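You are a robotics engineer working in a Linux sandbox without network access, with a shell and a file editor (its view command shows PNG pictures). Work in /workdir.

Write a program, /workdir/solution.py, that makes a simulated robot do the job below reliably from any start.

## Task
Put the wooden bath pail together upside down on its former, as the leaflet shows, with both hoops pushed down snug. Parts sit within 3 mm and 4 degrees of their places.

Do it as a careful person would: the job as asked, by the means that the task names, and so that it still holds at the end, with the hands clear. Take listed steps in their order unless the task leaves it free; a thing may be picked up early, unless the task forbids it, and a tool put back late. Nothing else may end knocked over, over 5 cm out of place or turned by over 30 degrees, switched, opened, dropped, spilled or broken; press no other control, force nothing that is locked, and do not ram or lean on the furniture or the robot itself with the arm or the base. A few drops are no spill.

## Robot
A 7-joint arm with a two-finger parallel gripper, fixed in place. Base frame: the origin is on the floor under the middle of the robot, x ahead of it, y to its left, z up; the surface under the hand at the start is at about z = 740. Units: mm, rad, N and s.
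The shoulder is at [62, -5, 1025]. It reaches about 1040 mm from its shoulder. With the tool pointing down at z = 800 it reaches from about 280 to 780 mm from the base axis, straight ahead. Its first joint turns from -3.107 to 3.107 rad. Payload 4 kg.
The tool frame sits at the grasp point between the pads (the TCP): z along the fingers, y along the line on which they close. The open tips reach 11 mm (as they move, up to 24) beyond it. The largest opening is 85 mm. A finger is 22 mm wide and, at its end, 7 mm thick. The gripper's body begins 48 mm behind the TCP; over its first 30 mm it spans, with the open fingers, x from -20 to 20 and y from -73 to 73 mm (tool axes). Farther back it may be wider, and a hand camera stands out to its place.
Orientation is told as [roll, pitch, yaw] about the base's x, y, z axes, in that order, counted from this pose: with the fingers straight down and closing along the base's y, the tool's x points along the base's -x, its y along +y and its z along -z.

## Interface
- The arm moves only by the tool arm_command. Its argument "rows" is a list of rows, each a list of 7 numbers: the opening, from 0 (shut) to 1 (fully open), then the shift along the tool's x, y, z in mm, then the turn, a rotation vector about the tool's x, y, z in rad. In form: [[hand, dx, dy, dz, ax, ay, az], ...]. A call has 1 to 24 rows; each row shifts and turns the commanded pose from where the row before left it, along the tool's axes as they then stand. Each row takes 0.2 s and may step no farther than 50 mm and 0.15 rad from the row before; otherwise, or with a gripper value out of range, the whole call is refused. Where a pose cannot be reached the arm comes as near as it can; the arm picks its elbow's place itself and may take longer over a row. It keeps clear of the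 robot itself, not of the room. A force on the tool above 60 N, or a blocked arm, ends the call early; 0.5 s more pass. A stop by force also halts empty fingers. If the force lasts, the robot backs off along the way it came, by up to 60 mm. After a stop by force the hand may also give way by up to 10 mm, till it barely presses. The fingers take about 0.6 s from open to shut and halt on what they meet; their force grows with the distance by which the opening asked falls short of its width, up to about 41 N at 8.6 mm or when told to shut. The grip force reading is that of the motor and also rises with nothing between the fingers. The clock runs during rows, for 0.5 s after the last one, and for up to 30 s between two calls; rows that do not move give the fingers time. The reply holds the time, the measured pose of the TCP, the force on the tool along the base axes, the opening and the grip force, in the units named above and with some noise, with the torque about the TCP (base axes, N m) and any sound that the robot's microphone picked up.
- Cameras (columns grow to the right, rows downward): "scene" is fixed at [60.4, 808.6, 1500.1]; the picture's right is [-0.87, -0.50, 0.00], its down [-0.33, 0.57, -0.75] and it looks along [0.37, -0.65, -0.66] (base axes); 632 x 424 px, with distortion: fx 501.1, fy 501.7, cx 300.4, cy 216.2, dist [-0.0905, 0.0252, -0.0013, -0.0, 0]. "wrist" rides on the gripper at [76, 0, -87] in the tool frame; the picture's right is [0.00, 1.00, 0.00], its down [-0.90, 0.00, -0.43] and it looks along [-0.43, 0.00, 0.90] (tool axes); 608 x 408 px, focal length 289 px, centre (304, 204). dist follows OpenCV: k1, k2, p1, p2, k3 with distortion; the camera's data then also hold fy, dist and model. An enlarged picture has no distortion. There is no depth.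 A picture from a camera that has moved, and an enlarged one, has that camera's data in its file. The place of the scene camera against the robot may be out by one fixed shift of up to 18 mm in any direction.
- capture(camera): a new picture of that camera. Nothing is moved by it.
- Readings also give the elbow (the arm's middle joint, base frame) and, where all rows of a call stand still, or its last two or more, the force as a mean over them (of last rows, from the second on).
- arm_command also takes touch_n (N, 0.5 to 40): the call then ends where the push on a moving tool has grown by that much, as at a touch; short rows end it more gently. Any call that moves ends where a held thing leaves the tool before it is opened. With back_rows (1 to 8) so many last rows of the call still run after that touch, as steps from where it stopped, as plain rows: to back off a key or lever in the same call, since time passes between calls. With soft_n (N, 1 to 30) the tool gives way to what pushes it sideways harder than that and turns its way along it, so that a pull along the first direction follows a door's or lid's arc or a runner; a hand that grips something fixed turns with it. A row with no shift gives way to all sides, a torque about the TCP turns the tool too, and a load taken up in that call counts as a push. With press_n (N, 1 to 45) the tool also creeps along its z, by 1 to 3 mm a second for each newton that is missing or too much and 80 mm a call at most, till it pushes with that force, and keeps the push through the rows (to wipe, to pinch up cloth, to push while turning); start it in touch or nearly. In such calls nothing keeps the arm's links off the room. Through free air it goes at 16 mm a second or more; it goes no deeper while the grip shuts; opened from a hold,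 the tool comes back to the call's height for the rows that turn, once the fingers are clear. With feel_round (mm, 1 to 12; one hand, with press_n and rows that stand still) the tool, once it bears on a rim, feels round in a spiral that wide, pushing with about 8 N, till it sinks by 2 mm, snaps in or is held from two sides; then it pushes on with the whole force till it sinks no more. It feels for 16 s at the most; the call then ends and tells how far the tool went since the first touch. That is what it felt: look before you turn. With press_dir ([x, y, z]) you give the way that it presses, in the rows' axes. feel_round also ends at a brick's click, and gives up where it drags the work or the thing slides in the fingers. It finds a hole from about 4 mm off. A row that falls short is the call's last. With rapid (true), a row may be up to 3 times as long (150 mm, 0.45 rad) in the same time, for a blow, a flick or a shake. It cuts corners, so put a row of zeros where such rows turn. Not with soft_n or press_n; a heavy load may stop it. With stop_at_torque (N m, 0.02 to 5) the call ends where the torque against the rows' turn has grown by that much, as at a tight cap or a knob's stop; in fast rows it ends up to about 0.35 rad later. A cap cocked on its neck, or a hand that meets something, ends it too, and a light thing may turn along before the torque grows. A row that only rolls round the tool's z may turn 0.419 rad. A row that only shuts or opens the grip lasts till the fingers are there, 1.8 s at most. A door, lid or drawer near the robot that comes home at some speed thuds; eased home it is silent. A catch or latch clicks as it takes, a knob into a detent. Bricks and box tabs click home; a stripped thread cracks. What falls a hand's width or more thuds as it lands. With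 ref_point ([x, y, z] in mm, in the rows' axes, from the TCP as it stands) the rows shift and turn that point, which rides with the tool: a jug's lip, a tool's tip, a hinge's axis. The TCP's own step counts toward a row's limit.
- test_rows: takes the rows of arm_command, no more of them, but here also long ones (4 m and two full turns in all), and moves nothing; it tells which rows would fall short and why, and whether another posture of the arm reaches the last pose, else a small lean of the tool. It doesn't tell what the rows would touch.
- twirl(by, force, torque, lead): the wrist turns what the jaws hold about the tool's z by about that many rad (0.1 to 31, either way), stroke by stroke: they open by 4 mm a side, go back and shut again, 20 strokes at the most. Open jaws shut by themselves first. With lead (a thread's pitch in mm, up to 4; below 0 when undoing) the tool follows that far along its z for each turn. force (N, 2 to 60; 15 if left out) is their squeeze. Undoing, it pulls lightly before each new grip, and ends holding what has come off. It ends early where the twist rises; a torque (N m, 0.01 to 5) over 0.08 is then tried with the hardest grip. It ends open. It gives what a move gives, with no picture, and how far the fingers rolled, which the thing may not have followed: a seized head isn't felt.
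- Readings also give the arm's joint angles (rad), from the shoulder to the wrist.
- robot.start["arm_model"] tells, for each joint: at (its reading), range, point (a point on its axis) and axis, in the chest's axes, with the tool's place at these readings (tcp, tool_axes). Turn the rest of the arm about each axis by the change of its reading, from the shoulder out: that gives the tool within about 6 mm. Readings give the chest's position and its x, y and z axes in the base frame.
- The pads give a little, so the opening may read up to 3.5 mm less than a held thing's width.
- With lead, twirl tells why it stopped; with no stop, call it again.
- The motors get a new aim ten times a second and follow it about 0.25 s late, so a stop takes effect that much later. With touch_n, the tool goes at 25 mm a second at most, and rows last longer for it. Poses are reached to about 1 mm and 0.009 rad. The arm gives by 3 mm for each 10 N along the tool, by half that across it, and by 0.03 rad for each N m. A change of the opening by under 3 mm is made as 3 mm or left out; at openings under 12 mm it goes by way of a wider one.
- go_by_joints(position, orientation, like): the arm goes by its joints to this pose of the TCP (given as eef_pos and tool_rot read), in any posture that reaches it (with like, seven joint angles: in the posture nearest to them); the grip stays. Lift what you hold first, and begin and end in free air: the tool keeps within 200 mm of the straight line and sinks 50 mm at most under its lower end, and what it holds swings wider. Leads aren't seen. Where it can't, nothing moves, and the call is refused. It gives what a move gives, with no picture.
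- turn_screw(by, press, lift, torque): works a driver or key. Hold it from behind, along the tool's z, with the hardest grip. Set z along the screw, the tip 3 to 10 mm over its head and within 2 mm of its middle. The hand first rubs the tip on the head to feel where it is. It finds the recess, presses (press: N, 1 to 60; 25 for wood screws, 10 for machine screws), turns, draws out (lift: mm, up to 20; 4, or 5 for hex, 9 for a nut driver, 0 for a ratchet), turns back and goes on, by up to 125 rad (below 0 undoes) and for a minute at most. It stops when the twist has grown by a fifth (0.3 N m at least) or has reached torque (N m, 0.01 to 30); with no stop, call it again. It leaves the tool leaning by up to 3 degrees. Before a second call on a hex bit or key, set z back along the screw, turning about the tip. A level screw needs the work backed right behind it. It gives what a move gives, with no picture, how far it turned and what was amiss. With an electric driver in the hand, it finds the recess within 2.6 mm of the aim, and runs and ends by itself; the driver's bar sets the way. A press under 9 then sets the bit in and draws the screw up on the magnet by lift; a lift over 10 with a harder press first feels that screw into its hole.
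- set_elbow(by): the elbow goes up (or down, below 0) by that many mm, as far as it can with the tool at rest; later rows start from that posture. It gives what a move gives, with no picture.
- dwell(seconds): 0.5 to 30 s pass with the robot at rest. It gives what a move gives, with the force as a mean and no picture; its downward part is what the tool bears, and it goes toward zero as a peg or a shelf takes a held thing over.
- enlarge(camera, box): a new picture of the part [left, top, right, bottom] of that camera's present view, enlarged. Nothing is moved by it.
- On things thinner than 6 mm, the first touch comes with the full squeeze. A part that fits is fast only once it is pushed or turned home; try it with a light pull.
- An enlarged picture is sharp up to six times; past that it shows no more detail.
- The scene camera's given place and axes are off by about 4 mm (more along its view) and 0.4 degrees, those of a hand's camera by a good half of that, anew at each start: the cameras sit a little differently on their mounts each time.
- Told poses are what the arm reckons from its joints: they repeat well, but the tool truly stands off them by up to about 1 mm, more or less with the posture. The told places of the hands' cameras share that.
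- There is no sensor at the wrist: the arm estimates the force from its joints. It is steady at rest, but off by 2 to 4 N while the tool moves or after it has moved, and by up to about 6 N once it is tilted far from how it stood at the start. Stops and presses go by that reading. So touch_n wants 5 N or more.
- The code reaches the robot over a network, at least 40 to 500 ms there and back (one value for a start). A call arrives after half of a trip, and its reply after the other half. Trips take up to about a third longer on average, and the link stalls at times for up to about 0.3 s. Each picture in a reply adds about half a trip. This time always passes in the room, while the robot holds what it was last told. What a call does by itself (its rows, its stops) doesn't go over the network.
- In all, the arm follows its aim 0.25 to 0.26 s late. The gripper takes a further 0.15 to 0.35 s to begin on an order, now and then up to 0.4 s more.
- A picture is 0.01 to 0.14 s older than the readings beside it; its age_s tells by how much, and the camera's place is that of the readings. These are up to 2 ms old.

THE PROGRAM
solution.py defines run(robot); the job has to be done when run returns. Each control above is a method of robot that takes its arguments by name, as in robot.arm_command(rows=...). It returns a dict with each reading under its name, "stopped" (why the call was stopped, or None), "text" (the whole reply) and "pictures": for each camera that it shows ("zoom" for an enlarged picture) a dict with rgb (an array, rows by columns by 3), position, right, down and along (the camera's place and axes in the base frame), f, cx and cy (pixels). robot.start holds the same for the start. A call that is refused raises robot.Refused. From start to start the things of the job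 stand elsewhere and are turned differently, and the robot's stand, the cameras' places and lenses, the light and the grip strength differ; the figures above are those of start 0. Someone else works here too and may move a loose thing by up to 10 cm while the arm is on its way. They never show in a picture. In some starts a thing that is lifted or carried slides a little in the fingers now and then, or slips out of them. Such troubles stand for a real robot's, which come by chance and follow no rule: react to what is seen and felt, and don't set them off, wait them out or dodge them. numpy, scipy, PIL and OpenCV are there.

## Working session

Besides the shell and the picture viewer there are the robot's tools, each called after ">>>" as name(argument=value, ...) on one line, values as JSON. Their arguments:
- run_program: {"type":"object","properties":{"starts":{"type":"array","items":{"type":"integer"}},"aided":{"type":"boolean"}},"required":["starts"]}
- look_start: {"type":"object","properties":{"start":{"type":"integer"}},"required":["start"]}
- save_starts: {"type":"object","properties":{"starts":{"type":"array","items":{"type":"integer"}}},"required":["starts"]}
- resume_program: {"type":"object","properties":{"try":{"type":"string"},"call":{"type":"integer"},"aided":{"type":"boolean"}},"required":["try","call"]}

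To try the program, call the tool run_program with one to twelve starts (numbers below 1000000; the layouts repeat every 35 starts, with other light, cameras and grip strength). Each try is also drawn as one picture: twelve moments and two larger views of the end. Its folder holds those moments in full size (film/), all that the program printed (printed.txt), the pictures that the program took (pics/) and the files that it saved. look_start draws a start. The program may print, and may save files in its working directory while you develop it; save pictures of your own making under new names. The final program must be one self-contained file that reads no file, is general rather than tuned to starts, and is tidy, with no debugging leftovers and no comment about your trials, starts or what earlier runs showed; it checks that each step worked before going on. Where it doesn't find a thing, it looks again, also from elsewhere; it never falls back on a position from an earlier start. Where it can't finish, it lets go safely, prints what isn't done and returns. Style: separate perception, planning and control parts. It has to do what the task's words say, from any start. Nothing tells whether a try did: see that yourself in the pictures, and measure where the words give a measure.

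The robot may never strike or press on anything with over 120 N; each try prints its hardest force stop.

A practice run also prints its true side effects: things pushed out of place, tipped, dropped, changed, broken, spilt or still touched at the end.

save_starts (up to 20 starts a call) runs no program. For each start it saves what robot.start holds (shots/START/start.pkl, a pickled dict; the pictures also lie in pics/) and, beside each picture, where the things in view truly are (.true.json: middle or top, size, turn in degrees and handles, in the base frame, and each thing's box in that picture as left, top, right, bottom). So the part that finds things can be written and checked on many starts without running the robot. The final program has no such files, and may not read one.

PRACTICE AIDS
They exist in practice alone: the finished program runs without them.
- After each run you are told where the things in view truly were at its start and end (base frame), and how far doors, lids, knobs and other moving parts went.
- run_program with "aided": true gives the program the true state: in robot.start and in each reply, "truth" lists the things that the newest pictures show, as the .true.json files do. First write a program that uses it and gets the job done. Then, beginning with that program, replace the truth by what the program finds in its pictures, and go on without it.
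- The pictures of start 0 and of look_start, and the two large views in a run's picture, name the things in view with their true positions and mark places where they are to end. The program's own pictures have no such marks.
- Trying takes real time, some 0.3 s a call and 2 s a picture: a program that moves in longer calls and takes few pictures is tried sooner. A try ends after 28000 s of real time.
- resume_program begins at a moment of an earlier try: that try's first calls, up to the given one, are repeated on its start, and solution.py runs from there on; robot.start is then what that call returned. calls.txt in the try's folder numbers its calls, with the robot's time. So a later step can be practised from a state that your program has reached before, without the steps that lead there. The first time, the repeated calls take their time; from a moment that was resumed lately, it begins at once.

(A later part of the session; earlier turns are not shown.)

```bash
cd /workdir && cp -r src src_v9 && ./build.sh dev/trace.py && wc -l solution.py src/*.py && cat src/a_base.py src/b_kit.py src/e_kin.py
```

```text
  2394 solution.py
   250 src/a_base.py
    78 src/b_kit.py
   219 src/c_see.py
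   411 src/d_find.py
   115 src/e_kin.py
   520 src/f_plan.py
   260 src/g_arm.py
   480 src/h_job.py
  4727 total
"""Puts the wooden bath pail together upside down on its former.

The order is the leaflet's: the bottom goes on the former, ten staves go round it one beside
the other, then the thin hoop and the broad hoop are laid over them and pushed down.
Staves that lie about are first stood up in the rack. Units are mm, rad, N and s.
"""
from contextlib import suppress
from dataclasses import dataclass
from functools import cached_property, lru_cache, partial
from itertools import combinations, islice, product

import cv2
import numpy as np
from scipy.ndimage import gaussian_filter1d
from scipy.spatial.transform import Rotation

# =============================================================================================
# Geometry
# =============================================================================================

X, Y, Z = np.eye(3)
deg = np.radians


def unit(v):
    v = np.asarray(v, float)
    return v / np.maximum(np.linalg.norm(v, axis=-1, keepdims=True), 1e-12)


def rot(vector):
    return Rotation.from_rotvec(vector).as_matrix()


def rotvec(matrix):
    return Rotation.from_matrix(matrix).as_rotvec()


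def heading(angle):
    """Level unit vectors at these angles from the base's x."""
    angle = np.asarray(angle, float)
    return np.stack([np.cos(angle), np.sin(angle), np.zeros_like(angle)], -1)


def bearing(v):
    return np.arctan2(v[..., 1], v[..., 0])


def wrap(angle):
    return (angle + np.pi) % (2 * np.pi) - np.pi


def angle_between(a, b):
    return np.arccos(np.clip(np.sum(unit(a) * unit(b), -1), -1, 1))


class Pose:
    """A rigid placement: origin p and axes R (columns)."""

    def __init__(self, p=(0, 0, 0), R=None):
        self.p = np.array(p, float)
        self.R = np.eye(3) if R is None else np.array(R, float)

    @staticmethod
    def from_axes(p, y, z):
        """The pose with this z axis, and its y axis as near to y as can be."""
        z = unit(z)
        x = unit(np.cross(y, z))
        return Pose(p, np.column_stack([x, np.cross(z, x), z]))

    def __matmul__(self, other):
        return Pose(self.R @ other.p + self.p, self.R @ other.R)

    def inv(self):
        return Pose(-self.R.T @ self.p, self.R.T)

    def apply(self, points):
        return np.asarray(points, float) @ self.R.T + self.p

    def local(self, points):
        return (np.asarray(points, float) - self.p) @ self.R

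    def shifted(self, v):
        return Pose(self.p + v, self.R)

    def turned(self, vector, about=None):
        about = self.p if about is None else np.asarray(about, float)
        turn = rot(vector)
        return Pose(about + turn @ (self.p - about), turn @ self.R)

    def towards(self, other, share):
        turn = rotvec(other.R @ self.R.T)
        return Pose(self.p + share * (other.p - self.p), rot(share * turn) @ self.R)

    def gap(self, other):
        """Distance and angle to the other pose."""
        return np.linalg.norm(other.p - self.p), np.linalg.norm(rotvec(other.R @ self.R.T))

    x = property(lambda self: self.R[:, 0])
    y = property(lambda self: self.R[:, 1])
    z = property(lambda self: self.R[:, 2])


def signed_distance(*gaps):
    """The distance from a body, given how far outside it a point lies in directions at right angles."""
    gaps = np.stack(gaps)
    return np.sqrt((np.maximum(gaps, 0) ** 2).sum(0)) + np.minimum(gaps.max(0), 0)


class Solid:
    """A body into which place() maps the unit cube; faces lists the (axis, side) that bound it."""

    def sample(self, fixed, step, ends, least=4):
        """Cube coordinates about a step apart, with those of the fixed (axis, side) pairs held."""
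        ticks = []
        for length in self.lengths:
            count = max(int(np.ceil(length / step)), 1 if ends else least)
            ticks.append(np.linspace(0, 1, count + 1) if ends else (np.arange(count) + 0.5) / count)
        for axis, side in fixed:
            ticks[axis] = [float(side)]
        return np.stack(np.meshgrid(*ticks), -1).reshape(-1, 3)

    def skin(self, step):
        return np.vstack([self.place(self.sample([face], step, True)) for face in self.faces])

    def edges(self, step, least):
        """For points on the edges: the place, the tangent and the normals of the two faces."""
        found = []
        for one, other in combinations(self.faces, 2):
            if one[0] != other[0]:
                cube = self.sample([one, other], step, False, least)
                points = self.place(cube)
                ways = [unit(self.place(cube + 1e-4 * e) - points) for e in np.eye(3)]
                normals = [(2 * side - 1) * unit(np.cross(ways[axis - 2], ways[axis - 1]))
                           for axis, side in (one, other)]
                found.append(np.stack([points, ways[3 - one[0] - other[0]], *normals], 1))
        return np.vstack(found)

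    @cached_property
    def bounds(self):
        points = self.skin(max(self.lengths) / 40)
        return points.min(0), points.max(0)

    def crossed(self, starts, ways):
        """Which of these rays go through the body."""
        walls = (np.array(self.bounds)[:, None] - starts) / np.where(np.abs(ways) < 1e-9, 1e-9, ways)
        enter, leave = np.maximum(walls.min(0).max(1), 1.5), walls.max(0).min(1)
        hit = leave > enter
        if hit.any():
            along = np.linspace(enter[hit], leave[hit], 22)[1:-1, :, None]
            hit[hit] = (self.distance(starts[hit] + along * ways[hit]) < -0.1).any(0)
        return hit


class Box(Solid):
    faces = list(product(range(3), (0, 1)))

    def __init__(self, x, y, z):
        self.low, self.high = np.sort(np.array([x, y, z], float)).T
        self.lengths = self.high - self.low

    def place(self, cube):
        return self.low + cube * self.lengths

    def distance(self, points):
        return signed_distance(*np.moveaxis(np.maximum(self.low - points, points - self.high), -1, 0))


class Round(Solid):
    """A cone, a conical ring or a sector of one; radii are given at its lower and upper end."""

    def __init__(self, z, outer, inner=(0, 0), half_angle=np.pi, axis_x=0.0):
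        self.z, self.outer, self.inner = z, outer, inner
        self.half_angle, self.axis = half_angle, axis_x * X
        self.lengths = outer[0] - inner[0], 2 * half_angle * outer[0], z[1] - z[0]
        self.faces = [(0, 1), (2, 0), (2, 1)]
        if any(inner):
            self.faces.append((0, 0))
        if half_angle < np.pi:
            self.faces += [(1, 0), (1, 1)]

    def radii(self, share):
        return [low + share * (high - low) for low, high in (self.inner, self.outer)]

    def place(self, cube):
        across, around, up = cube.T
        inner, outer = self.radii(up)
        radius, z = inner + across * (outer - inner), self.z[0] + up * self.lengths[2]
        return self.axis + radius[:, None] * heading((2 * around - 1) * self.half_angle) + z[:, None] * Z

    def distance(self, points):
        x, y, z = np.moveaxis(points - self.axis, -1, 0)
        inner, outer = self.radii(np.clip((z - self.z[0]) / self.lengths[2], 0, 1))
        radius = np.hypot(x, y)
        gaps = [np.maximum(inner - radius, radius - outer) if any(self.inner) else radius - outer,
                np.maximum(self.z[0] - z, z - self.z[1])]
        if self.half_angle < np.pi:
            gaps.append(np.abs(y) * np.cos(self.half_angle) - x * np.sin(self.half_angle))
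        return signed_distance(*gaps)


class Shape:
    """The solids that make up a kind of thing. Edges lower than foot are not looked for; the others
    are looked for at points a step apart, and at no fewer than least."""

    def __init__(self, name, solids, step=5.0, foot=-np.inf, least=4):
        self.name, self.solids, self.step, self.foot, self.least = name, solids, step, foot, least

    @cached_property
    def edges(self):
        edges = np.vstack([solid.edges(self.step, self.least) for solid in self.solids])
        return edges[edges[:, 0, 2] > self.foot]

    @cached_property
    def skin(self):
        return np.vstack([solid.skin(self.step) for solid in self.solids])

    @cached_property
    def core(self):
        return np.vstack([solid.place(solid.sample([(0, 0.5)], self.step, False)) for solid in self.solids])

    @cached_property
    def bounds(self):
        corners = np.vstack([solid.bounds for solid in self.solids])
        return corners.min(0), corners.max(0)


@dataclass(eq=False)
class Thing:
    """A shape at a place; support is the share of its edges that the pictures bore out."""
    shape: Shape
    pose: Pose
    support: float = 0.0

    def at(self, pose):
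        return Thing(self.shape, pose, self.support)

    def distance(self, points, limit=25.0):
        """Signed distances of the points, cut off at the limit."""
        local = self.pose.local(points)
        result = np.full(local.shape[:-1], limit)
        low, high = self.shape.bounds
        near = ((local > low - limit) & (local < high + limit)).all(-1)
        if near.any():
            result[near] = np.min([solid.distance(local[near]) for solid in self.shape.solids], 0)
        return np.minimum(result, limit)

    def hides(self, points, eye):
        starts = self.pose.local(points)
        ways = unit(self.pose.local(eye) - starts)
        return np.any([solid.crossed(starts, ways) for solid in self.shape.solids], 0)


# =============================================================================================
# The kit of parts and the robot's hand
# =============================================================================================

TABLE_Z = 740.0
BOARD = 6.0                     # thickness of the boards that the parts lie on
SLOPE = np.tan(deg(5))          # of the former, the staves and the hoops
STAVES = 10
PITCH = 2 * np.pi / STAVES

# The former's origin is in the middle of it, level with the floor of the groove for the staves.
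FORMER_TOP, FORMER_FOOT = 80.0, 18.0
FORMER = Shape("former", [Round((0, FORMER_TOP), (80.35, 73.35)),
                          Round((-FORMER_FOOT, 5), (104.9, 104.9), (92.6, 92.6)),
                          Round((-FORMER_FOOT, 0), (93, 93))], step=7, foot=2)
BOTTOM_RADIUS = 73.2
BOTTOM = Shape("bottom", [Round((0, 10), (BOTTOM_RADIUS, 72.3))], step=6)
PEDESTAL_RADIUS, PEDESTAL_HEIGHT = 42.5, 40.0
PEDESTAL = Shape("pedestal", [Round((-PEDESTAL_HEIGHT, 0), (PEDESTAL_RADIUS, PEDESTAL_RADIUS))])

# A stave's x points out of the pail and its z to the narrow end; the pail's axis is at -STAVE_RADIUS.
STAVE_RADIUS = 79.3
STAVE_WALL = Round((-50, 50), (89.9, 81.15), (80.9, 72.15), deg(17.8), -STAVE_RADIUS)
STAVE = Shape("stave", [STAVE_WALL], step=4.6)
HELD_STAVE = Shape("stave", [STAVE_WALL], least=20)         # in the fingers, its short edges tell the most
PAIL = Shape("former", [*FORMER.solids[1:], Round((0, 100), STAVE_WALL.outer, STAVE_WALL.inner)], step=7, foot=2)
ALONG_STAVE, OUT_OF_STAVE = unit([-SLOPE, 0, 1]), unit([1, 0, SLOPE])

# A hoop's origin is level with its lower edge. HOOP_SEATS holds that edge's height on the former when snug.
THIN_HOOP = Shape("thin hoop", [Round((0, 12), (91.0, 88.7), (87.35, 86.3))], step=6, foot=5)
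BROAD_HOOP = Shape("broad hoop", [Round((0, 20), (87.0, 84.0), (83.35, 81.6))], step=6, foot=5)
HOOP_SEATS = {THIN_HOOP: 19.5, BROAD_HOOP: 63.5}
PAIL_RADIUS = 88.9              # at the foot of the staves, when a hoop has drawn them together

# The rack's origin is in the middle of its board's upper face. Staves lean on the tall rails.
TALL_RAILS, RAIL_WIDTH, RAIL_HEIGHT = (-128.0, -68.0), 8.0, 30.0
RACK = Shape("rack", [Box((-160, 160), (-165, 165), (-BOARD, 0))]
             + [Box((-157.5, 157.5), (y + off - RAIL_WIDTH / 2, y + off + RAIL_WIDTH / 2), (0, height))
                for y in TALL_RAILS for off, height in ((0, RAIL_HEIGHT), (-24.7, 12))], step=14, foot=-1)

RACK_PLACES = [Pose((x, y - 8.8, 50), rot(-np.pi / 2 * Z)) for y in TALL_RAILS for x in 63.0 * np.arange(-2, 3)]
TRAY = Shape("hoop board", [Box((-135, 135), (-165, 165), (-BOARD, 0))], step=14, foot=-1)

# The room behind the former, where the leaflet stands, is kept out of. Its origin is the former's.
BACKGROUND = Shape("background", [Box((225 + 22 * k, 700), (-330, 330), (-18, 25 + 50 * k)) for k in range(6)], step=50)
COLUMN = Thing(Shape("robot", [Round((TABLE_Z, 1200), (110, 110))], step=50), Pose((60, 0, 0)))

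TOOL_DOWN = np.diag([-1.0, 1.0, -1.0])
MAX_OPENING = 85.0
PAD_HALF_WIDTH = 11.0


def tip_reach(width):
    """How far the fingertips stand beyond the TCP at this opening."""
    return np.sqrt(57.5 ** 2 - (width / 2 - 5.5) ** 2) - 33.0


@lru_cache(maxsize=None)
def fingers(opening):
    """Pads, finger bones and linkage in the tool's frame."""
    gap, tip = opening / 2, tip_reach(opening)
    parts = [(PAD_HALF_WIDTH, 0, 7, 37.5, 0), (7.5, 7, 14, 40, 6), (19.5, 0, 20, 50, 37), (19.5, 4, 32, 66, 44)]
    boxes = [Box((-x, x), (side * (gap + inner), side * (gap + outer)), (tip - back, tip - front))
             for side in (-1, 1) for x, inner, outer, back, front in parts]
    span = 64 + 6 * opening / MAX_OPENING
    return Shape("fingers", boxes + [Box((-20, 20), (-span, span), (-95, tip - 86)),
                                     Box((-20, 20), (-42, 42), (-95, -50))])


@lru_cache(maxsize=None)
def hand_points(opening):
    """Points all over the fingers, the gripper, its camera and the wrist, in the tool's frame."""
    body = [Round((-135, -85), (40, 40)), Round((-360, -135), (47, 47)), Box((-53, -30), (-17, 17), (-121, -84)),
            Box((64, 98), (-15, 15), (-135, -84)), Box((35, 80), (-45, 45), (-170, -135))]
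    return np.vstack([solid.skin(4 if solid.high[2] > 0 else 12) for solid in fingers(opening).solids]
                     + [solid.skin(18) for solid in body])


# =============================================================================================
# Planning: the arm
# =============================================================================================

class Kinematics:
    """The arm's chain from the robot's own model; all methods take many postures at once."""

    def __init__(self, start):
        model = start["arm_model"]
        chest = Pose(start["chest position"], np.array(start["chest axes"]).T)
        self.at = np.array(model["at"])
        self.low, self.high = np.array(model["range"]).T
        self.points = chest.apply(model["point"])
        self.axes = unit(np.array(model["axis"]) @ chest.R.T)
        self.tool = chest @ Pose(model["tcp"], rot(rotvec(np.array(model["tool_axes"]).T)))
        self.cross = np.array([np.cross(np.eye(3), a) for a in self.axes])
        tip, turn, points, _ = self.forward(np.zeros((1, 7)))
        self.upright = turn[0]
        self.shoulder = np.array([*points[0, 0, :2], points[0, 1, 2]])
        self.upper_arm, self.forearm = np.diff(points[0, [1, 3, 5], 2])
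        self.hand = tip[0, 2] - points[0, 5, 2]

    def forward(self, q):
        """Tool positions and axes, and each joint's point and axis."""
        turn = np.tile(np.eye(3), (len(q), 1, 1))
        shift = np.zeros((len(q), 3))
        points, axes = np.empty((2, len(q), 7, 3))
        for j in range(7):
            points[:, j] = turn @ self.points[j] + shift
            axes[:, j] = turn @ self.axes[j]
            a = (q[:, j] - self.at[j])[:, None, None]
            K = self.cross[j]
            turn = turn @ (np.eye(3) + np.sin(a) * K + (1 - np.cos(a)) * (K @ K))
            shift = points[:, j] - turn @ self.points[j]
        return turn @ self.tool.p + shift, turn @ self.tool.R, points, axes

    def beyond(self, places):
        """How far the places on the table lie beyond the reach of an upright tool."""
        return np.linalg.norm((places - self.shoulder)[..., :2], axis=-1) - 0.96 * (self.upper_arm + self.forearm)

    def drawn_in(self, tool):
        """The pose, shifted level towards the robot as far as the arm's length asks."""
        wrist = tool.p - self.hand * tool.z - self.shoulder
        most = np.sqrt(max((0.99 * (self.upper_arm + self.forearm)) ** 2 - wrist[2] ** 2, 0))
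        return tool.shifted(unit(wrist * [1, 1, 0]) * min(most - np.hypot(*wrist[:2]), 0))

    def raised(self, tool, body, floor):
        """The pose, raised till the body is above the floor."""
        lift = floor - tool.apply(body)[:, 2].min()
        return self.drawn_in(tool.shifted(Z * lift)) if lift > 0 else tool

    def seeds(self, p, R):
        """Elbow-up postures close to the poses, with the wrist's first joint near its middle."""
        wrist = p - self.hand * R[:, :, 2] - self.shoulder
        a, b = self.upper_arm, self.forearm
        reach = np.clip(np.linalg.norm(wrist, axis=1), abs(a - b) + 1, a + b - 1)
        q = np.zeros((len(p), 7))
        q[:, 0] = bearing(wrist)
        q[:, 3] = np.arccos((reach ** 2 - a ** 2 - b ** 2) / (2 * a * b))
        q[:, 1] = (np.arctan2(np.hypot(wrist[:, 0], wrist[:, 1]), wrist[:, 2])
                   - np.arctan2(b * np.sin(q[:, 3]), a + b * np.cos(q[:, 3])))
        arm = Rotation.from_euler("ZY", np.column_stack([q[:, 0], q[:, 1] + q[:, 3]])).as_matrix()
        M = arm.transpose(0, 2, 1) @ R @ self.upright.T
        sign = np.where(M[:, 0, 2] < -1.5 * np.abs(M[:, 1, 2]), -1.0, 1.0)
        q[:, 4] = -np.arctan2(sign * M[:, 1, 2], sign * M[:, 0, 2])
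        q[:, 5] = sign * np.arccos(np.clip(M[:, 2, 2], -1, 1))
        q[:, 6] = -np.arctan2(sign * M[:, 2, 1], -sign * M[:, 2, 0])
        return q

    def solve(self, poses, q=None, rounds=8):
        """Postures near q that reach the poses, and whether they do so with room to spare."""
        p, R = np.array([pose.p for pose in poses]), np.array([pose.R for pose in poses])
        room = np.array([0.2, 0.15, 0.2, 0.16, 0.2, 0.06, 0.15])
        ease = np.array([1, 1, 0.4, 1, 1, 1, 1])[:, None]
        q = np.clip(self.seeds(p, R) if q is None else q, self.low + room, self.high - room)
        for _ in range(rounds):
            tip, turn, points, axes = self.forward(q)
            error = np.hstack([(p - tip) / 300, rotvec(R @ turn.transpose(0, 2, 1))])
            J = np.concatenate([np.cross(axes, tip[:, None] - points) / 300, axes], 2)
            normal = J.transpose(0, 2, 1) @ (ease * J) + 3e-4 * np.eye(6)
            step = (ease * J @ np.linalg.solve(normal, error[:, :, None]))[:, :, 0]
            step /= np.maximum(1, np.abs(step).max(1, keepdims=True) / 0.4)
            q = np.clip(q + step, self.low + room, self.high - room)
        return q, np.linalg.norm(error, axis=1) < 0.003

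    def follow(self, paths):
        """Postures along each of many equally long lists of poses, and which lists can be followed."""
        good = np.ones(len(paths), bool)
        track = []
        for poses in zip(*paths):
            q, reached = self.solve(poses, track[-1] if track else None)
            good &= reached
            track.append(q)
        return np.stack(track, 1), good

    def sweep(self, start, end, joints, end_joints, share):
        """Poses at these shares of the way from start to end, as the joints turn evenly."""
        p, R, _, _ = self.forward(joints + share[:, None] * (end_joints - joints))
        first, last = (Pose(p[k], R[k]).inv() @ pose for k, pose in ((0, start), (-1, end)))
        return [Pose(*model) @ first.towards(last, s) for *model, s in zip(p, R, share)]

    def swing(self, start, end, joints, end_joints, body, floor):
        """A sweep that is raised to keep the body above the floor."""
        share = np.linspace(0, 1, 41)
        poses = self.sweep(start, end, joints, end_joints, share)
        lowest = np.array([pose.apply(body)[:, 2].min() for pose in poses])
        level = np.minimum(floor, np.minimum(lowest[0] + 1000 * share, lowest[-1] + 1000 * (1 - share)))
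        return [self.raised(pose, body, height) for pose, height in zip(poses, level - 1e-6)]


def turning_time(joints, others):
    """About how long the arm takes from one posture to the others."""
    return (np.abs(others - joints) * [2.6, 2.6, 1.5, 2.2, 1.4, 1.8, 1.4]).max(-1)
```

```bash
cd /workdir && cat src/f_plan.py
```

```text
# =============================================================================================
# Planning: the grips and ways that there are for each part
# =============================================================================================

CRUISE = TABLE_Z + 145          # what hangs no lower than this passes over all the parts
WELL_INSIDE = 150.0             # what falls so far in from the boards' front stays on the table
BESIDE_FORMER = 135.0           # a stave nearer than this to the former's middle may be in the way


@dataclass(eq=False)
class Way:
    """Poses of the tool from free air to a goal, and the posture at the first of them."""
    poses: list
    cost: float = 0.0
    joints: np.ndarray = None
    felt: int = 2               # the first of the poses that are gone to by feel

    goal = property(lambda self: self.poses[-1])


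@dataclass(eq=False)
class Grip:
    """A way to a thing, the jaws' opening on it and when they hold, and the thing's pose in the tool then."""
    way: Way
    opening: float
    width: float
    held: Pose
    leeway: float = 2.0
    closing: tuple = (0,)       # the openings asked for, one after another
    sink: float = 0.0           # how far the fingertips are pressed on the board


def clearance(body, poses, things):
    """The least distance of a body's points, at any of the poses, from the things and the table."""
    points = np.vstack([pose.apply(body) for pose in poses])
    middle, reach = (points.min(0) + points.max(0)) / 2, np.linalg.norm(np.ptp(points, axis=0)) / 2
    near = [thing for thing in things if thing.distance(middle[None], reach + 25)[0] < reach + 25]
    return min([points[:, 2].min() - TABLE_Z] + [thing.distance(points).min() for thing in near])


def between(poses, step=12.0):
    """The poses, with more of them in the gaps."""
    return [poses[0]] + [a.towards(b, share) for a, b in zip(poses, poses[1:])
                         for share in np.linspace(0, 1, int(a.gap(b)[0] / step) + 2)[1:]]


def viewpoints(camera, target, distance, leans):
    """Poses of the empty hand from which the camera looks at the target, at these leans off the vertical."""
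    eye = Pose.from_axes(0 * Z, camera.told.y, camera.sight).R
    sides = heading(deg(np.arange(0, 360, 30)))
    sights = [np.sin(lean) * side - np.cos(lean) * Z for lean in leans for side in (sides if lean else sides[:1])]
    tools = [camera.aimed(Pose.from_axes(target, down, sight).R @ eye.T, target, distance)
             for sight in sights for down in sides]
    return [tool for tool in tools if tool.z[2] < -0.8 and tool.p[2] > CRUISE]


def lifting_ways(world, tool, held):
    """Ways, to be gone backwards, that take the load in from the table's edge while it is still low."""
    inward = max(world.front() + WELL_INSIDE - tool.apply(held.p)[0], 0)
    return [Way([tool.shifted(lift * Z + share * inward * (X + aside * Y)), tool.shifted(lift * Z)],
                lift / 5 + abs(aside) + 30 * (1 - share))
            for lift, aside, share in product((14, 25, 39, 55, 80, 110), (0, -0.4, 0.4, -0.8, 0.8), (1, 0.6, 0.35))]


class Relief:
    """How high the things stand within a radius of any place on the table."""
    STEP, CORNER, SIZE = 6.0, np.array([-100, -750]), np.array([200, 280])

    def __init__(self, things, radius):
        points = np.vstack([thing.pose.apply(thing.shape.skin) for thing in things])
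        top = np.full(self.SIZE, TABLE_Z + 22)
        np.maximum.at(top, self.cells(points), points[:, 2])
        width = 2 * round(radius / self.STEP) + 1
        self.top = cv2.dilate(top, cv2.getStructuringElement(cv2.MORPH_ELLIPSE, (width, width)))

    def cells(self, points):
        index = np.round((points[..., :2] - self.CORNER) / self.STEP).astype(int)
        return tuple(np.moveaxis(np.clip(index, 0, self.SIZE - 1), -1, 0))

    def under(self, points):
        return self.top[self.cells(points)]


def cheapest_curve(start, end, toll):
    """Places along the smooth curve from start to end for which toll(places) adds up to the least."""
    pulls = np.vstack([0 * X] + [length * heading(deg(np.arange(0, 360, 20))) for length in (80, 170, 280, 420)])
    t = np.linspace(0, 1, 61)[:, None]
    bends = 3 * t * (1 - t) * ((1 - t) * pulls[:, None, None] + t * pulls[:, None])
    curves = start + t * (end - start) + bends.reshape(-1, len(t), 3)
    return curves[np.argmin(np.sum(toll(curves) * np.linalg.norm(np.gradient(curves, axis=1), axis=2), 1))]


# The bottom is taken by its rim where that overhangs, and slid to the former's middle afterwards.

def bottom_grips(world, bottom):
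    """Grips on the rim; slanted fingers tip the bottom up as they shut. It is best if they point to the former,
    as the hand need not turn then."""
    face, grips = bottom.pose.z, []
    radii = heading(deg(np.arange(0, 360, 10))) @ bottom.pose.R.T
    for inward, slant, swing, side in product(radii, (9, 16), (0, 25, -25), (1, -1)):
        way_in = rot(face * deg(swing)) @ inward
        flush = Pose.from_axes(bottom.pose.apply(5 * Z) - 60 * inward - 17 * way_in, side * face, way_in)
        tool = flush.turned(np.cross(face, way_in) * deg(slant), bottom.pose.p + PEDESTAL_RADIUS * way_in)
        before = tool.shifted(-40 * way_in)
        cost = angle_between(inward, -world.off_centre(bottom)) / 2 + (slant - 9) / 3 + abs(swing) / 10
        opening = 4 * slant + 16
        grips.append(Grip(Way([before.shifted(95 * Z), before, tool], cost), opening, 10, flush.inv() @ bottom.pose,
                          4, (*range(opening - 14, 20, -14), 14, 0)))
    return grips


def bottom_ways(world, held):
    """Ways to lay the held bottom on the former, short of its middle by what the lower finger needs."""
    hand, ways = held.inv(), []
    short = max(100 - np.linalg.norm(hand.p[:2]), 0)
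    for angle, more in product(deg(np.arange(0, 360, 10)), (0, 4)):
        turn = Pose(R=rot(Z * (angle - bearing(hand.p))))
        tool = Pose(world.on_former(short + more, angle, FORMER_TOP + 0.5).p) @ turn @ hand
        ways.append(Way([tool.shifted(25 * Z), tool.shifted(12 * Z), tool], more))
    return ways


def centring_ways(world, bottom):
    """Ways on which the two fingertips, 40 mm apart, push the bottom to the former's middle."""
    stop = np.sqrt(BOTTOM_RADIUS ** 2 - 20 ** 2) + PAD_HALF_WIDTH - 0.1
    ways = []
    for aside, side in product(deg([0, -12, 12, -25, 25, -50, 50]), (1, -1)):
        place = world.on_former(stop, bearing(world.off_centre(bottom)) + aside, FORMER_TOP + 2 + tip_reach(40))
        tool = Pose.from_axes(place.p, side * place.y, -Z)
        before = tool.shifted(place.x * (world.radius(bottom) + 9))
        ways.append(Way([before.shifted(50 * Z), before, tool], 10 * abs(aside)))
    return ways


# A stave goes on the former held by its faces at the narrow end. One that lies is first
# taken by its edges and stood against a rail of the rack.

def face_grips(stave):
    """Grips on the narrow end, or on a long edge that is on top. A leaning stave may be taken with more
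    upright fingers, which right it as they shut."""
    grips = []
    slanted = [(0, 12, 10), (18, -3, 7), (18, 8, 7), (35, 10, 4.5), (55, 17, 4.5), (70, 15.5, 8)]
    slanted += [(90, 15, depth) for depth in (25, 50, 75) if abs(stave.pose.y[2]) > 0.5]
    mirrored = [(-swing, -across, depth) for swing, across, depth in slanted]
    holds = [(0, 0, 10), (0, 0, 6.5), (0, 0, 5), *slanted, *mirrored]
    for (swing, across, depth), side in product(holds, (1, -1)):
        bend = rot(Z * across / 77)
        tip = bend @ [76.25 + SLOPE * depth, 0, 50 - depth] - STAVE_RADIUS * X
        down = bend @ rot(OUT_OF_STAVE * deg(-swing)) @ -ALONG_STAVE
        hold = Pose.from_axes(tip - down * tip_reach(10), side * bend @ OUT_OF_STAVE, down)
        tool = stave.pose @ hold
        slant = np.arcsin(np.clip(tool.y[2], -0.25, 0.25))
        righting = tool.turned(unit(np.cross(Z, tool.y)) * slant, stave.pose.apply(tip))
        cost = abs(swing) / 12 + abs(across) / 6 + min(abs(10 - depth), 6) / 2
        for (tool, more), opening in product([(tool, 0)] + [(righting, 3)] * bool(abs(slant) > deg(3)), (30, 20)):
            poses = [tool.shifted(-62 * tool.z), tool.shifted(-22 * tool.z), tool]
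            grips.append(Grip(Way(poses, cost + more + 0.15 * (30 - opening)), opening, 9.3, hold.inv()))
    return grips


def edge_grips(stave, floor, leans, spots=(6, 18, -6, 30, -18, 40, -30, -40)):
    """Grips across the stave at these spots along it, as deep as the floor allows, leaning towards its narrow end."""
    stave = stave.at(stave.pose.shifted(-Z * min(clearance(STAVE.skin, [stave.pose], floor), 0)))
    shares = np.linspace(0, 1, 101)
    ridges = [stave.pose.apply(STAVE_WALL.place(np.column_stack([np.ones(101), np.full(101, side), shares])))
              for side in (0, 1)]
    up, along = stave.pose.R @ OUT_OF_STAVE, stave.pose.R @ ALONG_STAVE
    level = unit(np.cross(along, Z))
    rolls = (0,) if abs(stave.pose.y[2]) < 0.04 else (0, 0.5, 1)
    depths, grips = np.arange(-6, 10.1, 0.2), []
    for lean, spot, roll in product(leans, spots, rolls):
        across = unit((1 - roll) * stave.pose.y + roll * level * np.sign(level @ stave.pose.y))
        ends = [ridge[50 + spot] for ridge in ridges]
        width = abs((ends[1] - ends[0]) @ across)
        down = -np.cos(deg(lean)) * np.sign(up[2]) * up - np.sin(deg(lean)) * along
        tool = Pose.from_axes(np.mean(ends, 0), across, down - across * (down @ across))
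        tips = tool.apply(list(product((-11, 0, 11), np.outer((-1, 1), width / 2 + np.array([0, 6, 12])).ravel(), [0])))
        sunk = tips + depths[:, None, None] * tool.z
        gaps = np.min([sunk[..., 2] - TABLE_Z] + [board.distance(sunk) for board in floor], (0, 2))
        tool = tool.shifted(tool.z * (depths[np.argmax(np.r_[gaps[1:], 0] < 0.2)] - tip_reach(width)))
        bite = min(np.minimum(tip_reach(width) - z, PAD_HALF_WIDTH - np.abs(x)).max()
                   for x, _, z in (tool.local(ridge).T for ridge in ridges))
        cost = abs(lean - leans[0]) / 20 + abs(spot - 4) / 14 + 0.3 * roll + max(5 - bite, 0)
        for tool, (play, more) in product((tool, tool.turned(np.pi * tool.z)), ((11, 0), (6, 1))):
            if bite > 1.8 and tool.z[2] < -0.5:
                way = Way([tool.shifted(-70 * tool.z), tool.shifted(-25 * tool.z), tool], cost + more)
                grips.append(Grip(way, round(width + play), width, tool.inv() @ stave.pose, 0.9, (width - 4.5,), 0.8))
    return grips


def seating_way(world, kin, held, tuck):
    """From outside the next place in between the neighbours, and into the groove with the foot tucked in a little.
    A place at the front is come to close along the pail from the rack's side; or from the other side, where that
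    saves passing by the table's edge and the arm reaches round the back."""
    place, middle = world.next_place(), world.one(FORMER).pose.p
    inside, angle = middle[0] - world.front(), bearing(place.x)
    if angle < deg(-110) and (inside > WELL_INSIDE + 15 or kin.beyond(middle) > -BESIDE_FORMER - 10):
        angle += 2 * np.pi
    widest = deg(np.interp(inside, (WELL_INSIDE - 40, WELL_INSIDE), (100, 127)))
    arc = np.clip(angle, -widest, widest) - angle
    place = place.turned(place.y * tuck / 100, place.apply(50 * Z))
    steps = [(30, 25, arc), *((14, 25, turn) for turn in np.linspace(arc, 0, 8)), (8, 9, 0), (0.5, 8, 0), (0.6, 0, 0)]
    poses = [place.shifted(out * place.x + up * Z).turned(Z * turn, middle) @ held.inv() for out, up, turn in steps]
    lift = max(1.2 - clearance(hand_points(15), poses[-1:], world.all(BOTTOM)), 0.8)
    return Way(poses[:-1] + [poses[-1].shifted(lift * Z)], lift, felt=len(poses) - 3)


def standing_ways(rack, held):
    """Ways that stand the held stave on the rack with its hollow side against a tall rail."""
    ways = []
    for rail, side, x in product(TALL_RAILS, (1, -1), np.arange(-126, 127, 21)):
        place = rack.pose @ Pose((x, rail + side * 8.5, 50.8), rot(Z * side * np.pi / 2) @ rot(Y * deg(0.5)))
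        steps = [(5, 50), (5, 40), (3, 15), (0, 14), (0, 0)]
        ways.append(Way([place.shifted(out * place.x + up * Z) @ held.inv() for out, up in steps],
                        abs(x) / 100 - rail / 60))
    return ways


def lowering_way(tool, cost=0.0):
    return Way([tool.shifted(45 * Z), tool.shifted(20 * Z), tool], cost)


def burden(stave, world):
    """How much loose staves and hoops stand against lifting this stave and taking it in from the table's edge."""
    others = [thing for thing in world.loose() + world.all(*HOOP_SEATS) if thing is not stave]
    lifted = [stave.pose.shifted(Z * lift) for lift in (5, 12, 25, 50)]
    covered = [other for other in others if clearance(STAVE.skin, lifted, [other]) < -1]
    leaning = [other for other in others if other.shape is STAVE and overlap(stave, other) > -0.99
               and other.pose.z[2] < min(np.cos(deg(6)), stave.pose.z[2])]
    lane = [stave.pose.shifted(39 * Z + inward * X) for inward in range(30, 100, 10)]
    behind = stave.pose.p[0] < world.front() + 100 and clearance(STAVE.core, lane, others) < 4
    return 30 * len(covered) + 15 * len(leaning) * (stave.pose.z[2] > 0.5) + 5 * behind


def pressing_tools(stave, others):
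    """Poses of the nearly shut fingers on the stave's upper face, edge or end that have room, each with its lean."""
    spots = (6.2, 0, 0), (-1, 25, 0), (-2.5, 0, 50), (-2, 0, 0), (-1, -25, 0), (6, 0, -50)
    up = stave.pose.R[2] * [1.7, 1, 1.3]
    spot = stave.pose.apply(spots[np.argmax(np.r_[up, -up])])
    for lean, way, side in product((0, 12, 24, 36), heading(deg(np.arange(0, 360, 30))), (1, -1)):
        tool = Pose.from_axes(spot, side * np.cross(Z, way), np.tan(deg(lean)) * way - Z)
        tool = tool.shifted(tool.x * np.sign(tool.x @ way) * PAD_HALF_WIDTH * (lean > 0) - tool.z * tip_reach(12))
        if (lean or side > 0) and clearance(hand_points(12), [tool], others) > 2:
            yield tool, lean


def dragging_ways(world, stave, kin, tried):
    """Ways down on the stave and along, that drag it to where there is more room and the arm reaches it.
    Those like the slides that were tried from here cost more."""
    others, boards = world.obstacles(stave), world.all(RACK, TRAY)
    loose = [thing for thing in others if thing.shape is not TRAY]
    sides = stave.pose.apply(list(product([0], (-34, 34), (-10, 20)))) * [1, 1, 0] + (TABLE_Z + 24) * Z
    front, stuck, weight, slides = world.front(), max(depth_in(stave, others), 0), burden(stave, world), []
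    for slide in [length * way for length in (35, 60, 90) for way in heading(deg(np.arange(0, 360, 15)))]:
        end = stave.at(stave.pose.shifted(slide))
        if clearance(STAVE.core, between([stave.pose, end.pose]), others) > 0.5 - stuck:
            room = min(thing.distance(sides + slide, 14).min() for thing in loose)
            off_board = min(board.distance(end.pose.p[None] * [1, 1, 0] + TABLE_Z * Z, 90)[0] for board in boards)
< truncated lines 261-288 >
...ps just above them."""
    tips = held.local([(x, y, tip_reach(14)) for x in (-11, 11) for y in (-14, 14)])
    height = 100 + 1.3 - tips[:, 2].min()
    tools = [world.on_former(0, angle, height) @ held.inv() for angle in deg(np.arange(0, 360, 10))]
    return [Way([tool.shifted(45 * Z), tool.shifted(12 * Z), tool]) for tool in tools]


def pushing_ways(world, hoop, angle, height):
    """Ways along the staves that push the hoop's upper edge down to this height, at about this bearing."""
    ways = []
    for aside, lean, side in product(deg(np.arange(-90, 91, 15)), (13, 18), (1, -1)):
        corner = world.on_former(PAIL_RADIUS + 1.2 - SLOPE * height, angle + aside, height)
        out, up = corner.x, corner.R @ ALONG_STAVE
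        rise = max(hoop.pose.apply(hoop.shape.bounds[1][2] * Z + PAIL_RADIUS * hoop.pose.R.T @ out)[2] - corner.p[2], 0)
        tool = Pose.from_axes(corner.p, side * corner.y, -Z - out * np.tan(deg(lean)))
        tool = tool.shifted(tool.x * np.sign(tool.x @ out) * PAD_HALF_WIDTH - tool.z * tip_reach(0))
        steps = [(130 - height, 8), (rise + 14, 5), (rise + 5, 0), (0, 0)]
        poses = [tool.shifted(along * up + off * out) for along, off in steps]
        ways.append(Way(poses, 4 * abs(aside) + (lean - 13) / 5))
    return ways


# =============================================================================================
# Planning: choosing among them
# =============================================================================================

class Planner:
    """Chooses ways that the arm can follow from its posture() and that keep clear of the things."""

    def __init__(self, kin, world, posture):
        self.kin, self.world, self.posture = kin, world, posture
        self.mishaps = []       # the goals of ways that went wrong; their like is tried last
        self.drags = []         # where staves have been dragged from, each with the slide that was tried

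    def mishaps_at(self, point, within):
        return [pose for pose in self.mishaps if np.linalg.norm(pose.p - point) < within]

    def reachable(self, ways):
        """Those of the ways that the arm can follow, also from well above, the cheapest first."""
        if not ways:
            return []
        kin = self.kin
        for way in ways:
            way.poses[0] = kin.drawn_in(way.poses[0])
        track, good = kin.follow([[kin.raised(way.poses[0], -70 * Z[None], CRUISE + 110), *way.poses] for way in ways])
        for way, postures in zip(ways, track):
            way.joints = postures[1]
            strain = np.maximum(np.abs(postures[:, 4]).max() - 1.3, 0) + 3 * np.maximum(0.5 - postures[:, 3].min(), 0)
            repeats = sum(way.goal.gap(pose)[1] < deg(7) for pose in self.mishaps_at(way.goal.p, 20))
            way.cost += 0.1 * turning_time(self.posture(), way.joints) + strain + 2 * repeats
        return sorted([way for way, ok in zip(ways, good) if ok], key=lambda way: way.cost)

    def first_free(self, ways, body, things, leeway):
        """The best of the ways along which the body keeps clear of the things, or None."""
        return next((way for way in self.reachable(ways) if clearance(body, [way.goal], things) > leeway
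                     and clearance(body, between(way.poses), things) > leeway), None)

    def free_grips(self, grips, things):
        """Yields the grips that the arm reaches and the hand has room for, the best first."""
        by_way = {grip.way: grip for grip in grips}
        for way in self.reachable(list(by_way)):
            grip = by_way[way]
            hand = hand_points(grip.opening)
            if clearance(hand, [way.goal], things) > grip.leeway:
                above = self.kin.raised(way.poses[0], hand, CRUISE)
                if clearance(hand, between([above, *way.poses]), things) > grip.leeway:
                    yield grip

    def transit(self, start, way, body):
        """Poses from above the start to above the way's first pose, and the posture there."""
        kin = self.kin
        up, over = (kin.raised(pose, body, CRUISE) for pose in (start, way.poses[0]))
        ends, _ = kin.solve([up, over], [self.posture(), way.joints])
        for floor in CRUISE + np.array([0, 60, 130]):
            poses = kin.swing(up, over, *ends, body[::6], floor)
            if clearance(body[::6], poses[2:-2:2], self.world.bounds()) > 8:
                break
        return [up, *poses[1:], over], ends[1]

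    def lifting(self, tool, held, body):
        """The best of the lifting ways, or None. It rather passes close by the neighbours than high above them."""
        ways = {self.first_free(lifting_ways(self.world, tool, held), body, self.world.obstacles(), leeway): more
                for leeway, more in ((6, 0), (-0.5, 6))}
        return min(filter(None, ways), key=lambda way: way.cost + ways[way], default=None)

    def route(self, start, end, radius):
        """Places for a load of this radius from start to end, round what is tall and off the table's edge.
        With each, the share of the load's turn that is made by then; it turns where it has the most room."""
        inside, relief = self.world.front() + WELL_INSIDE, Relief(self.world.obstacles(), radius)

        def toll(places):
            tall, outside = relief.under(places) - TABLE_Z - BOARD - RAIL_HEIGHT, inside - places[..., 0]
            tall, outside, far = np.maximum([tall, outside, self.kin.beyond(places)], 0)
            return 1 + tall / 10 + (outside / 40) ** 2 + far / 3

        places = cheapest_curve(start, end, toll)
        turned = np.cumsum(np.linalg.norm(np.diff(places, axis=0), axis=1) / toll(places[1:]) ** 2 + 1e-9)
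        return places, np.r_[0, turned / turned[-1]]

    def carrying(self, start, way, body, load):
        """Poses from the start to the way's first pose on which the load stays low, so that it would not fall far;
        or None if the arm cannot follow them."""
        kin, end, joints, middle = self.kin, way.poses[0], self.posture(), load.pose.p
        skin = load.shape.skin @ (end @ load.pose).R.T
        places, share = self.route(start.apply(middle), end.apply(middle), np.hypot(*skin.T[:2]).max() + 18)
        places[1:-1, 2] = places[[0, -1], 2].min()
        sweep = kin.sweep(start, end, joints, way.joints, share)
        swung = [pose.turned(Z * (bearing(place - kin.shoulder) - bearing(pose.apply(middle) - kin.shoulder)))
                 for pose, place in zip(sweep, places)]
        routed = [kin.drawn_in(pose.shifted(place - pose.apply(middle))) for pose, place in zip(swung, places)]
        for poses in (self.skimming(poses, body, middle) for poses in (routed, sweep)):
            _, reached = kin.solve(poses, joints + share[:, None] * (way.joints - joints))
            if reached.all() and clearance(body[::3], between(poses, 20), self.world.obstacles()) > 3:
                return poses
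        return None

    def skimming(self, poses, body, middle):
        """The poses, raised as far as the body needs to pass over the things; its middle climbs and sinks gently."""
        points, heights = np.array([pose.apply(body) for pose in poses]), [pose.apply(middle)[2] for pose in poses]
        sunk = Relief(self.world.obstacles(), 12).under(points) + 15 - points[..., 2]
        gone = np.r_[0, np.cumsum([np.dot(a.gap(b), (1, 150)) for a, b in zip(poses, poses[1:])])]
        ramps = heights + np.maximum(sunk.max(1), 0) - 1.5 * np.maximum(np.abs(gone[:, None] - gone) - 15, 0)
        return [self.kin.drawn_in(pose.shifted(lift * Z)) for pose, lift in zip(poses, ramps.max(1) - heights)]

    def looks(self, tools, camera, body, count, steep):
        """Ways to some of the tool poses, whose sights are well spread and about steep off the vertical."""
        if not tools:
            return []
        track, good = self.kin.follow([[tool] for tool in tools])
        sights, upright = np.array([tool.R @ camera.sight for tool in tools]), np.array([-tool.z[2] for tool in tools])
        joints, chosen, spread = self.posture(), [], np.full(len(tools), 1.5 * steep)
        while len(chosen) < count and good.any():
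            merit = (12 * spread - 8 * np.maximum(angle_between(sights, -Z) - steep, 0) + 4 * upright
                     - 0.6 * turning_time(joints, track[:, 0]))
            best = np.argmax(np.where(good, merit, -np.inf))
            good[best] = False
            if clearance(body, [tools[best]], self.world.obstacles()) > 12 and not self.mishaps_at(tools[best].p, 20):
                joints, spread = track[best, 0], np.minimum(spread, angle_between(sights, sights[best]))
                chosen.append(Way([tools[best]], joints=joints))
        return chosen

    def seating(self, held, opening, others):
        """The way that puts the held stave at its place, or None. After a mishap the foot is tucked in otherwise."""
        world = self.world
        tuck = (1.2, 2.4, 0)[len(self.mishaps_at(world.next_place().apply(60 * Z), 25)) % 3]
        way = seating_way(world, self.kin, held, tuck)
        seated = world.seated().values()
        strays = [thing for thing in others if thing.shape not in (FORMER, BOTTOM) and thing not in seated]
        by_edges = opening > MAX_OPENING / 2
        if by_edges or way.cost > 6 or clearance(held.apply(STAVE.skin), between(way.poses), strays) < 0:
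            return None
        return self.first_free([way], hand_points(15), others, 0.5)

    def standing(self, held, opening, others, leeway=11):
        """The way that stands the held stave in the rack, or None."""
        ways = self.reachable(standing_ways(self.world.one(RACK), held))
        return next((way for way in ways if self.has_room(way, held, opening, others, leeway)), None)

    def laying(self, held, opening, others):
        """The way that lays the held stave on a board, turned so that it can be stood up from there, or None.
        A long edge that the fingers hold stays raised till they let go."""
        hold, hand = held.inv(), hand_points(round(opening - 10))
        flat = resting(STAVE, rot(Y * deg(95 if held.x[2] > 0 else -85)), TABLE_Z)
        lying = resting(STAVE, rot(X * deg(-45) * round((flat @ hold).z[1])) @ flat.R, TABLE_Z + BOARD + 0.3)
        lift = max(TABLE_Z + BOARD + 0.5 - (lying @ hold).apply(hand)[:, 2].min(), 0)
        if lift > 18:
            return None
        lying, again = lying.shifted(lift * Z), edge_grips(Thing(STAVE, flat), [], (24,), (6,))[0].way
        loose = [thing for thing in others if thing.shape not in (RACK, TRAY)]
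        spots = [board.pose.apply((x, y, 10)) for board in self.world.all(RACK, TRAY)
                 for x in np.arange(-90, 91, 30) for y in np.arange(-105, 106, 30)]
        ways = self.reachable([lowering_way(Pose(spot * [1, 1, 0], rot(Z * yaw)) @ lying @ hold,
                                            np.linalg.norm(spot - self.world.one(RACK).pose.p) / 100)
                               for spot in spots if min(thing.distance(spot[None], 60)[0] for thing in loose) > 42
                               for yaw in deg(np.arange(0, 360, 30))])
        before = {Way([way.goal @ held @ lying.inv() @ pose.shifted(BOARD * Z) for pose in again.poses], way.cost): way
                  for way in ways}
        return next((before[later] for later in self.reachable(list(before))
                     if self.has_room(before[later], held, opening, others, 0.4)
                     and clearance(hand_points(MAX_OPENING), [later.goal.shifted(4 * Z)], others) > 3), None)

    def has_room(self, way, held, opening, others, leeway):
        """Whether the stave can be set down on this way, and the opened hand can back off."""
        hand, stave, raised = hand_points(opening), held.apply(STAVE.skin), self.kin.raised
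        back = way.goal.shifted(-45 * way.goal.z)
        stave_path = [way.goal, way.poses[0], raised(way.poses[0], stave, CRUISE)]
        hand_path = [way.poses[0], way.goal, back, raised(back, hand, CRUISE)]
        boards = self.world.all(RACK, TRAY)
        return (clearance(stave, [way.goal], boards) > -0.5
                and clearance(stave, between(stave_path), [thing for thing in others if thing not in boards]) > 5
                and clearance(hand, [way.goal], others) > leeway
                and clearance(hand, between(hand_path, 25), others) > leeway)

    def setting_down(self, held, opening, may_seat):
        """The way that brings the held stave nearest to its place, or None. The hand makes do with less room
        than its grip was chosen for, as the stave may sit a little otherwise."""
        plans = [self.seating] * may_seat + [partial(self.standing, leeway=4), self.laying]
        return next(filter(None, (plan(held, opening, self.world.obstacles()) for plan in plans)), None)

    def rank(self, stave):
        """Lower for a stave that is better moved first: one beside the former, or one that is free and near."""
        world, radius = self.world, self.world.radius(stave)
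        return (burden(stave, world) + len(self.mishaps_at(stave.pose.p, 75)) + radius / 300 - stave.pose.z[2]
                - 12 * (radius < BESIDE_FORMER))

    def next_stave(self):
        """Which stave to move next, and the grip for it or else the way to drag it; or None."""
        world = self.world
        floor = world.all(RACK, TRAY, BOTTOM)
        means = [(0, face_grips, self.seating),
                 (8, lambda stave: edge_grips(stave, floor, (24, 36, 17, 50, 66, 0)), self.standing),
                 (10, face_grips, self.standing),
                 (12, lambda stave: edge_grips(stave, floor, (0, -10, -20, 24, -32, -45)), self.laying),
                 (14, face_grips, self.laying)]
        ranks = {stave: self.rank(stave) for stave in world.loose()}
        astray = [stave for stave in ranks if stave.pose.z[2] < 0.95 or world.radius(stave) < BESIDE_FORMER]
        options = [*product(ranks, means[:1]), *product(astray, means[1:])]
        for stave, (_, grips, plan) in sorted(options, key=lambda option: ranks[option[0]] + option[1][0]):
            others = world.obstacles(stave)
            for grip in islice(self.free_grips(grips(stave), others), 24):
                if plan(grip.held, grip.opening, others):
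                    return stave, grip
        lying = [stave for stave in astray if abs(stave.pose.z[2]) < 0.8]
        return self.dragging(lying) or self.dragging(astray or ranks)

    def dragging(self, staves):
        """Which of the staves to drag, and the way for that; or None."""
        drags = {}
        for stave in staves:
            tried = [slide for place, slide in self.drags if np.linalg.norm(place - stave.pose.p) < 15]
            drags.update(dict.fromkeys(dragging_ways(self.world, stave, self.kin, tried), stave))
        return next(((drags[way], way) for way in self.reachable(list(drags))
                     if clearance(hand_points(12), between(way.poses), self.world.obstacles(drags[way])) > 2), None)
```

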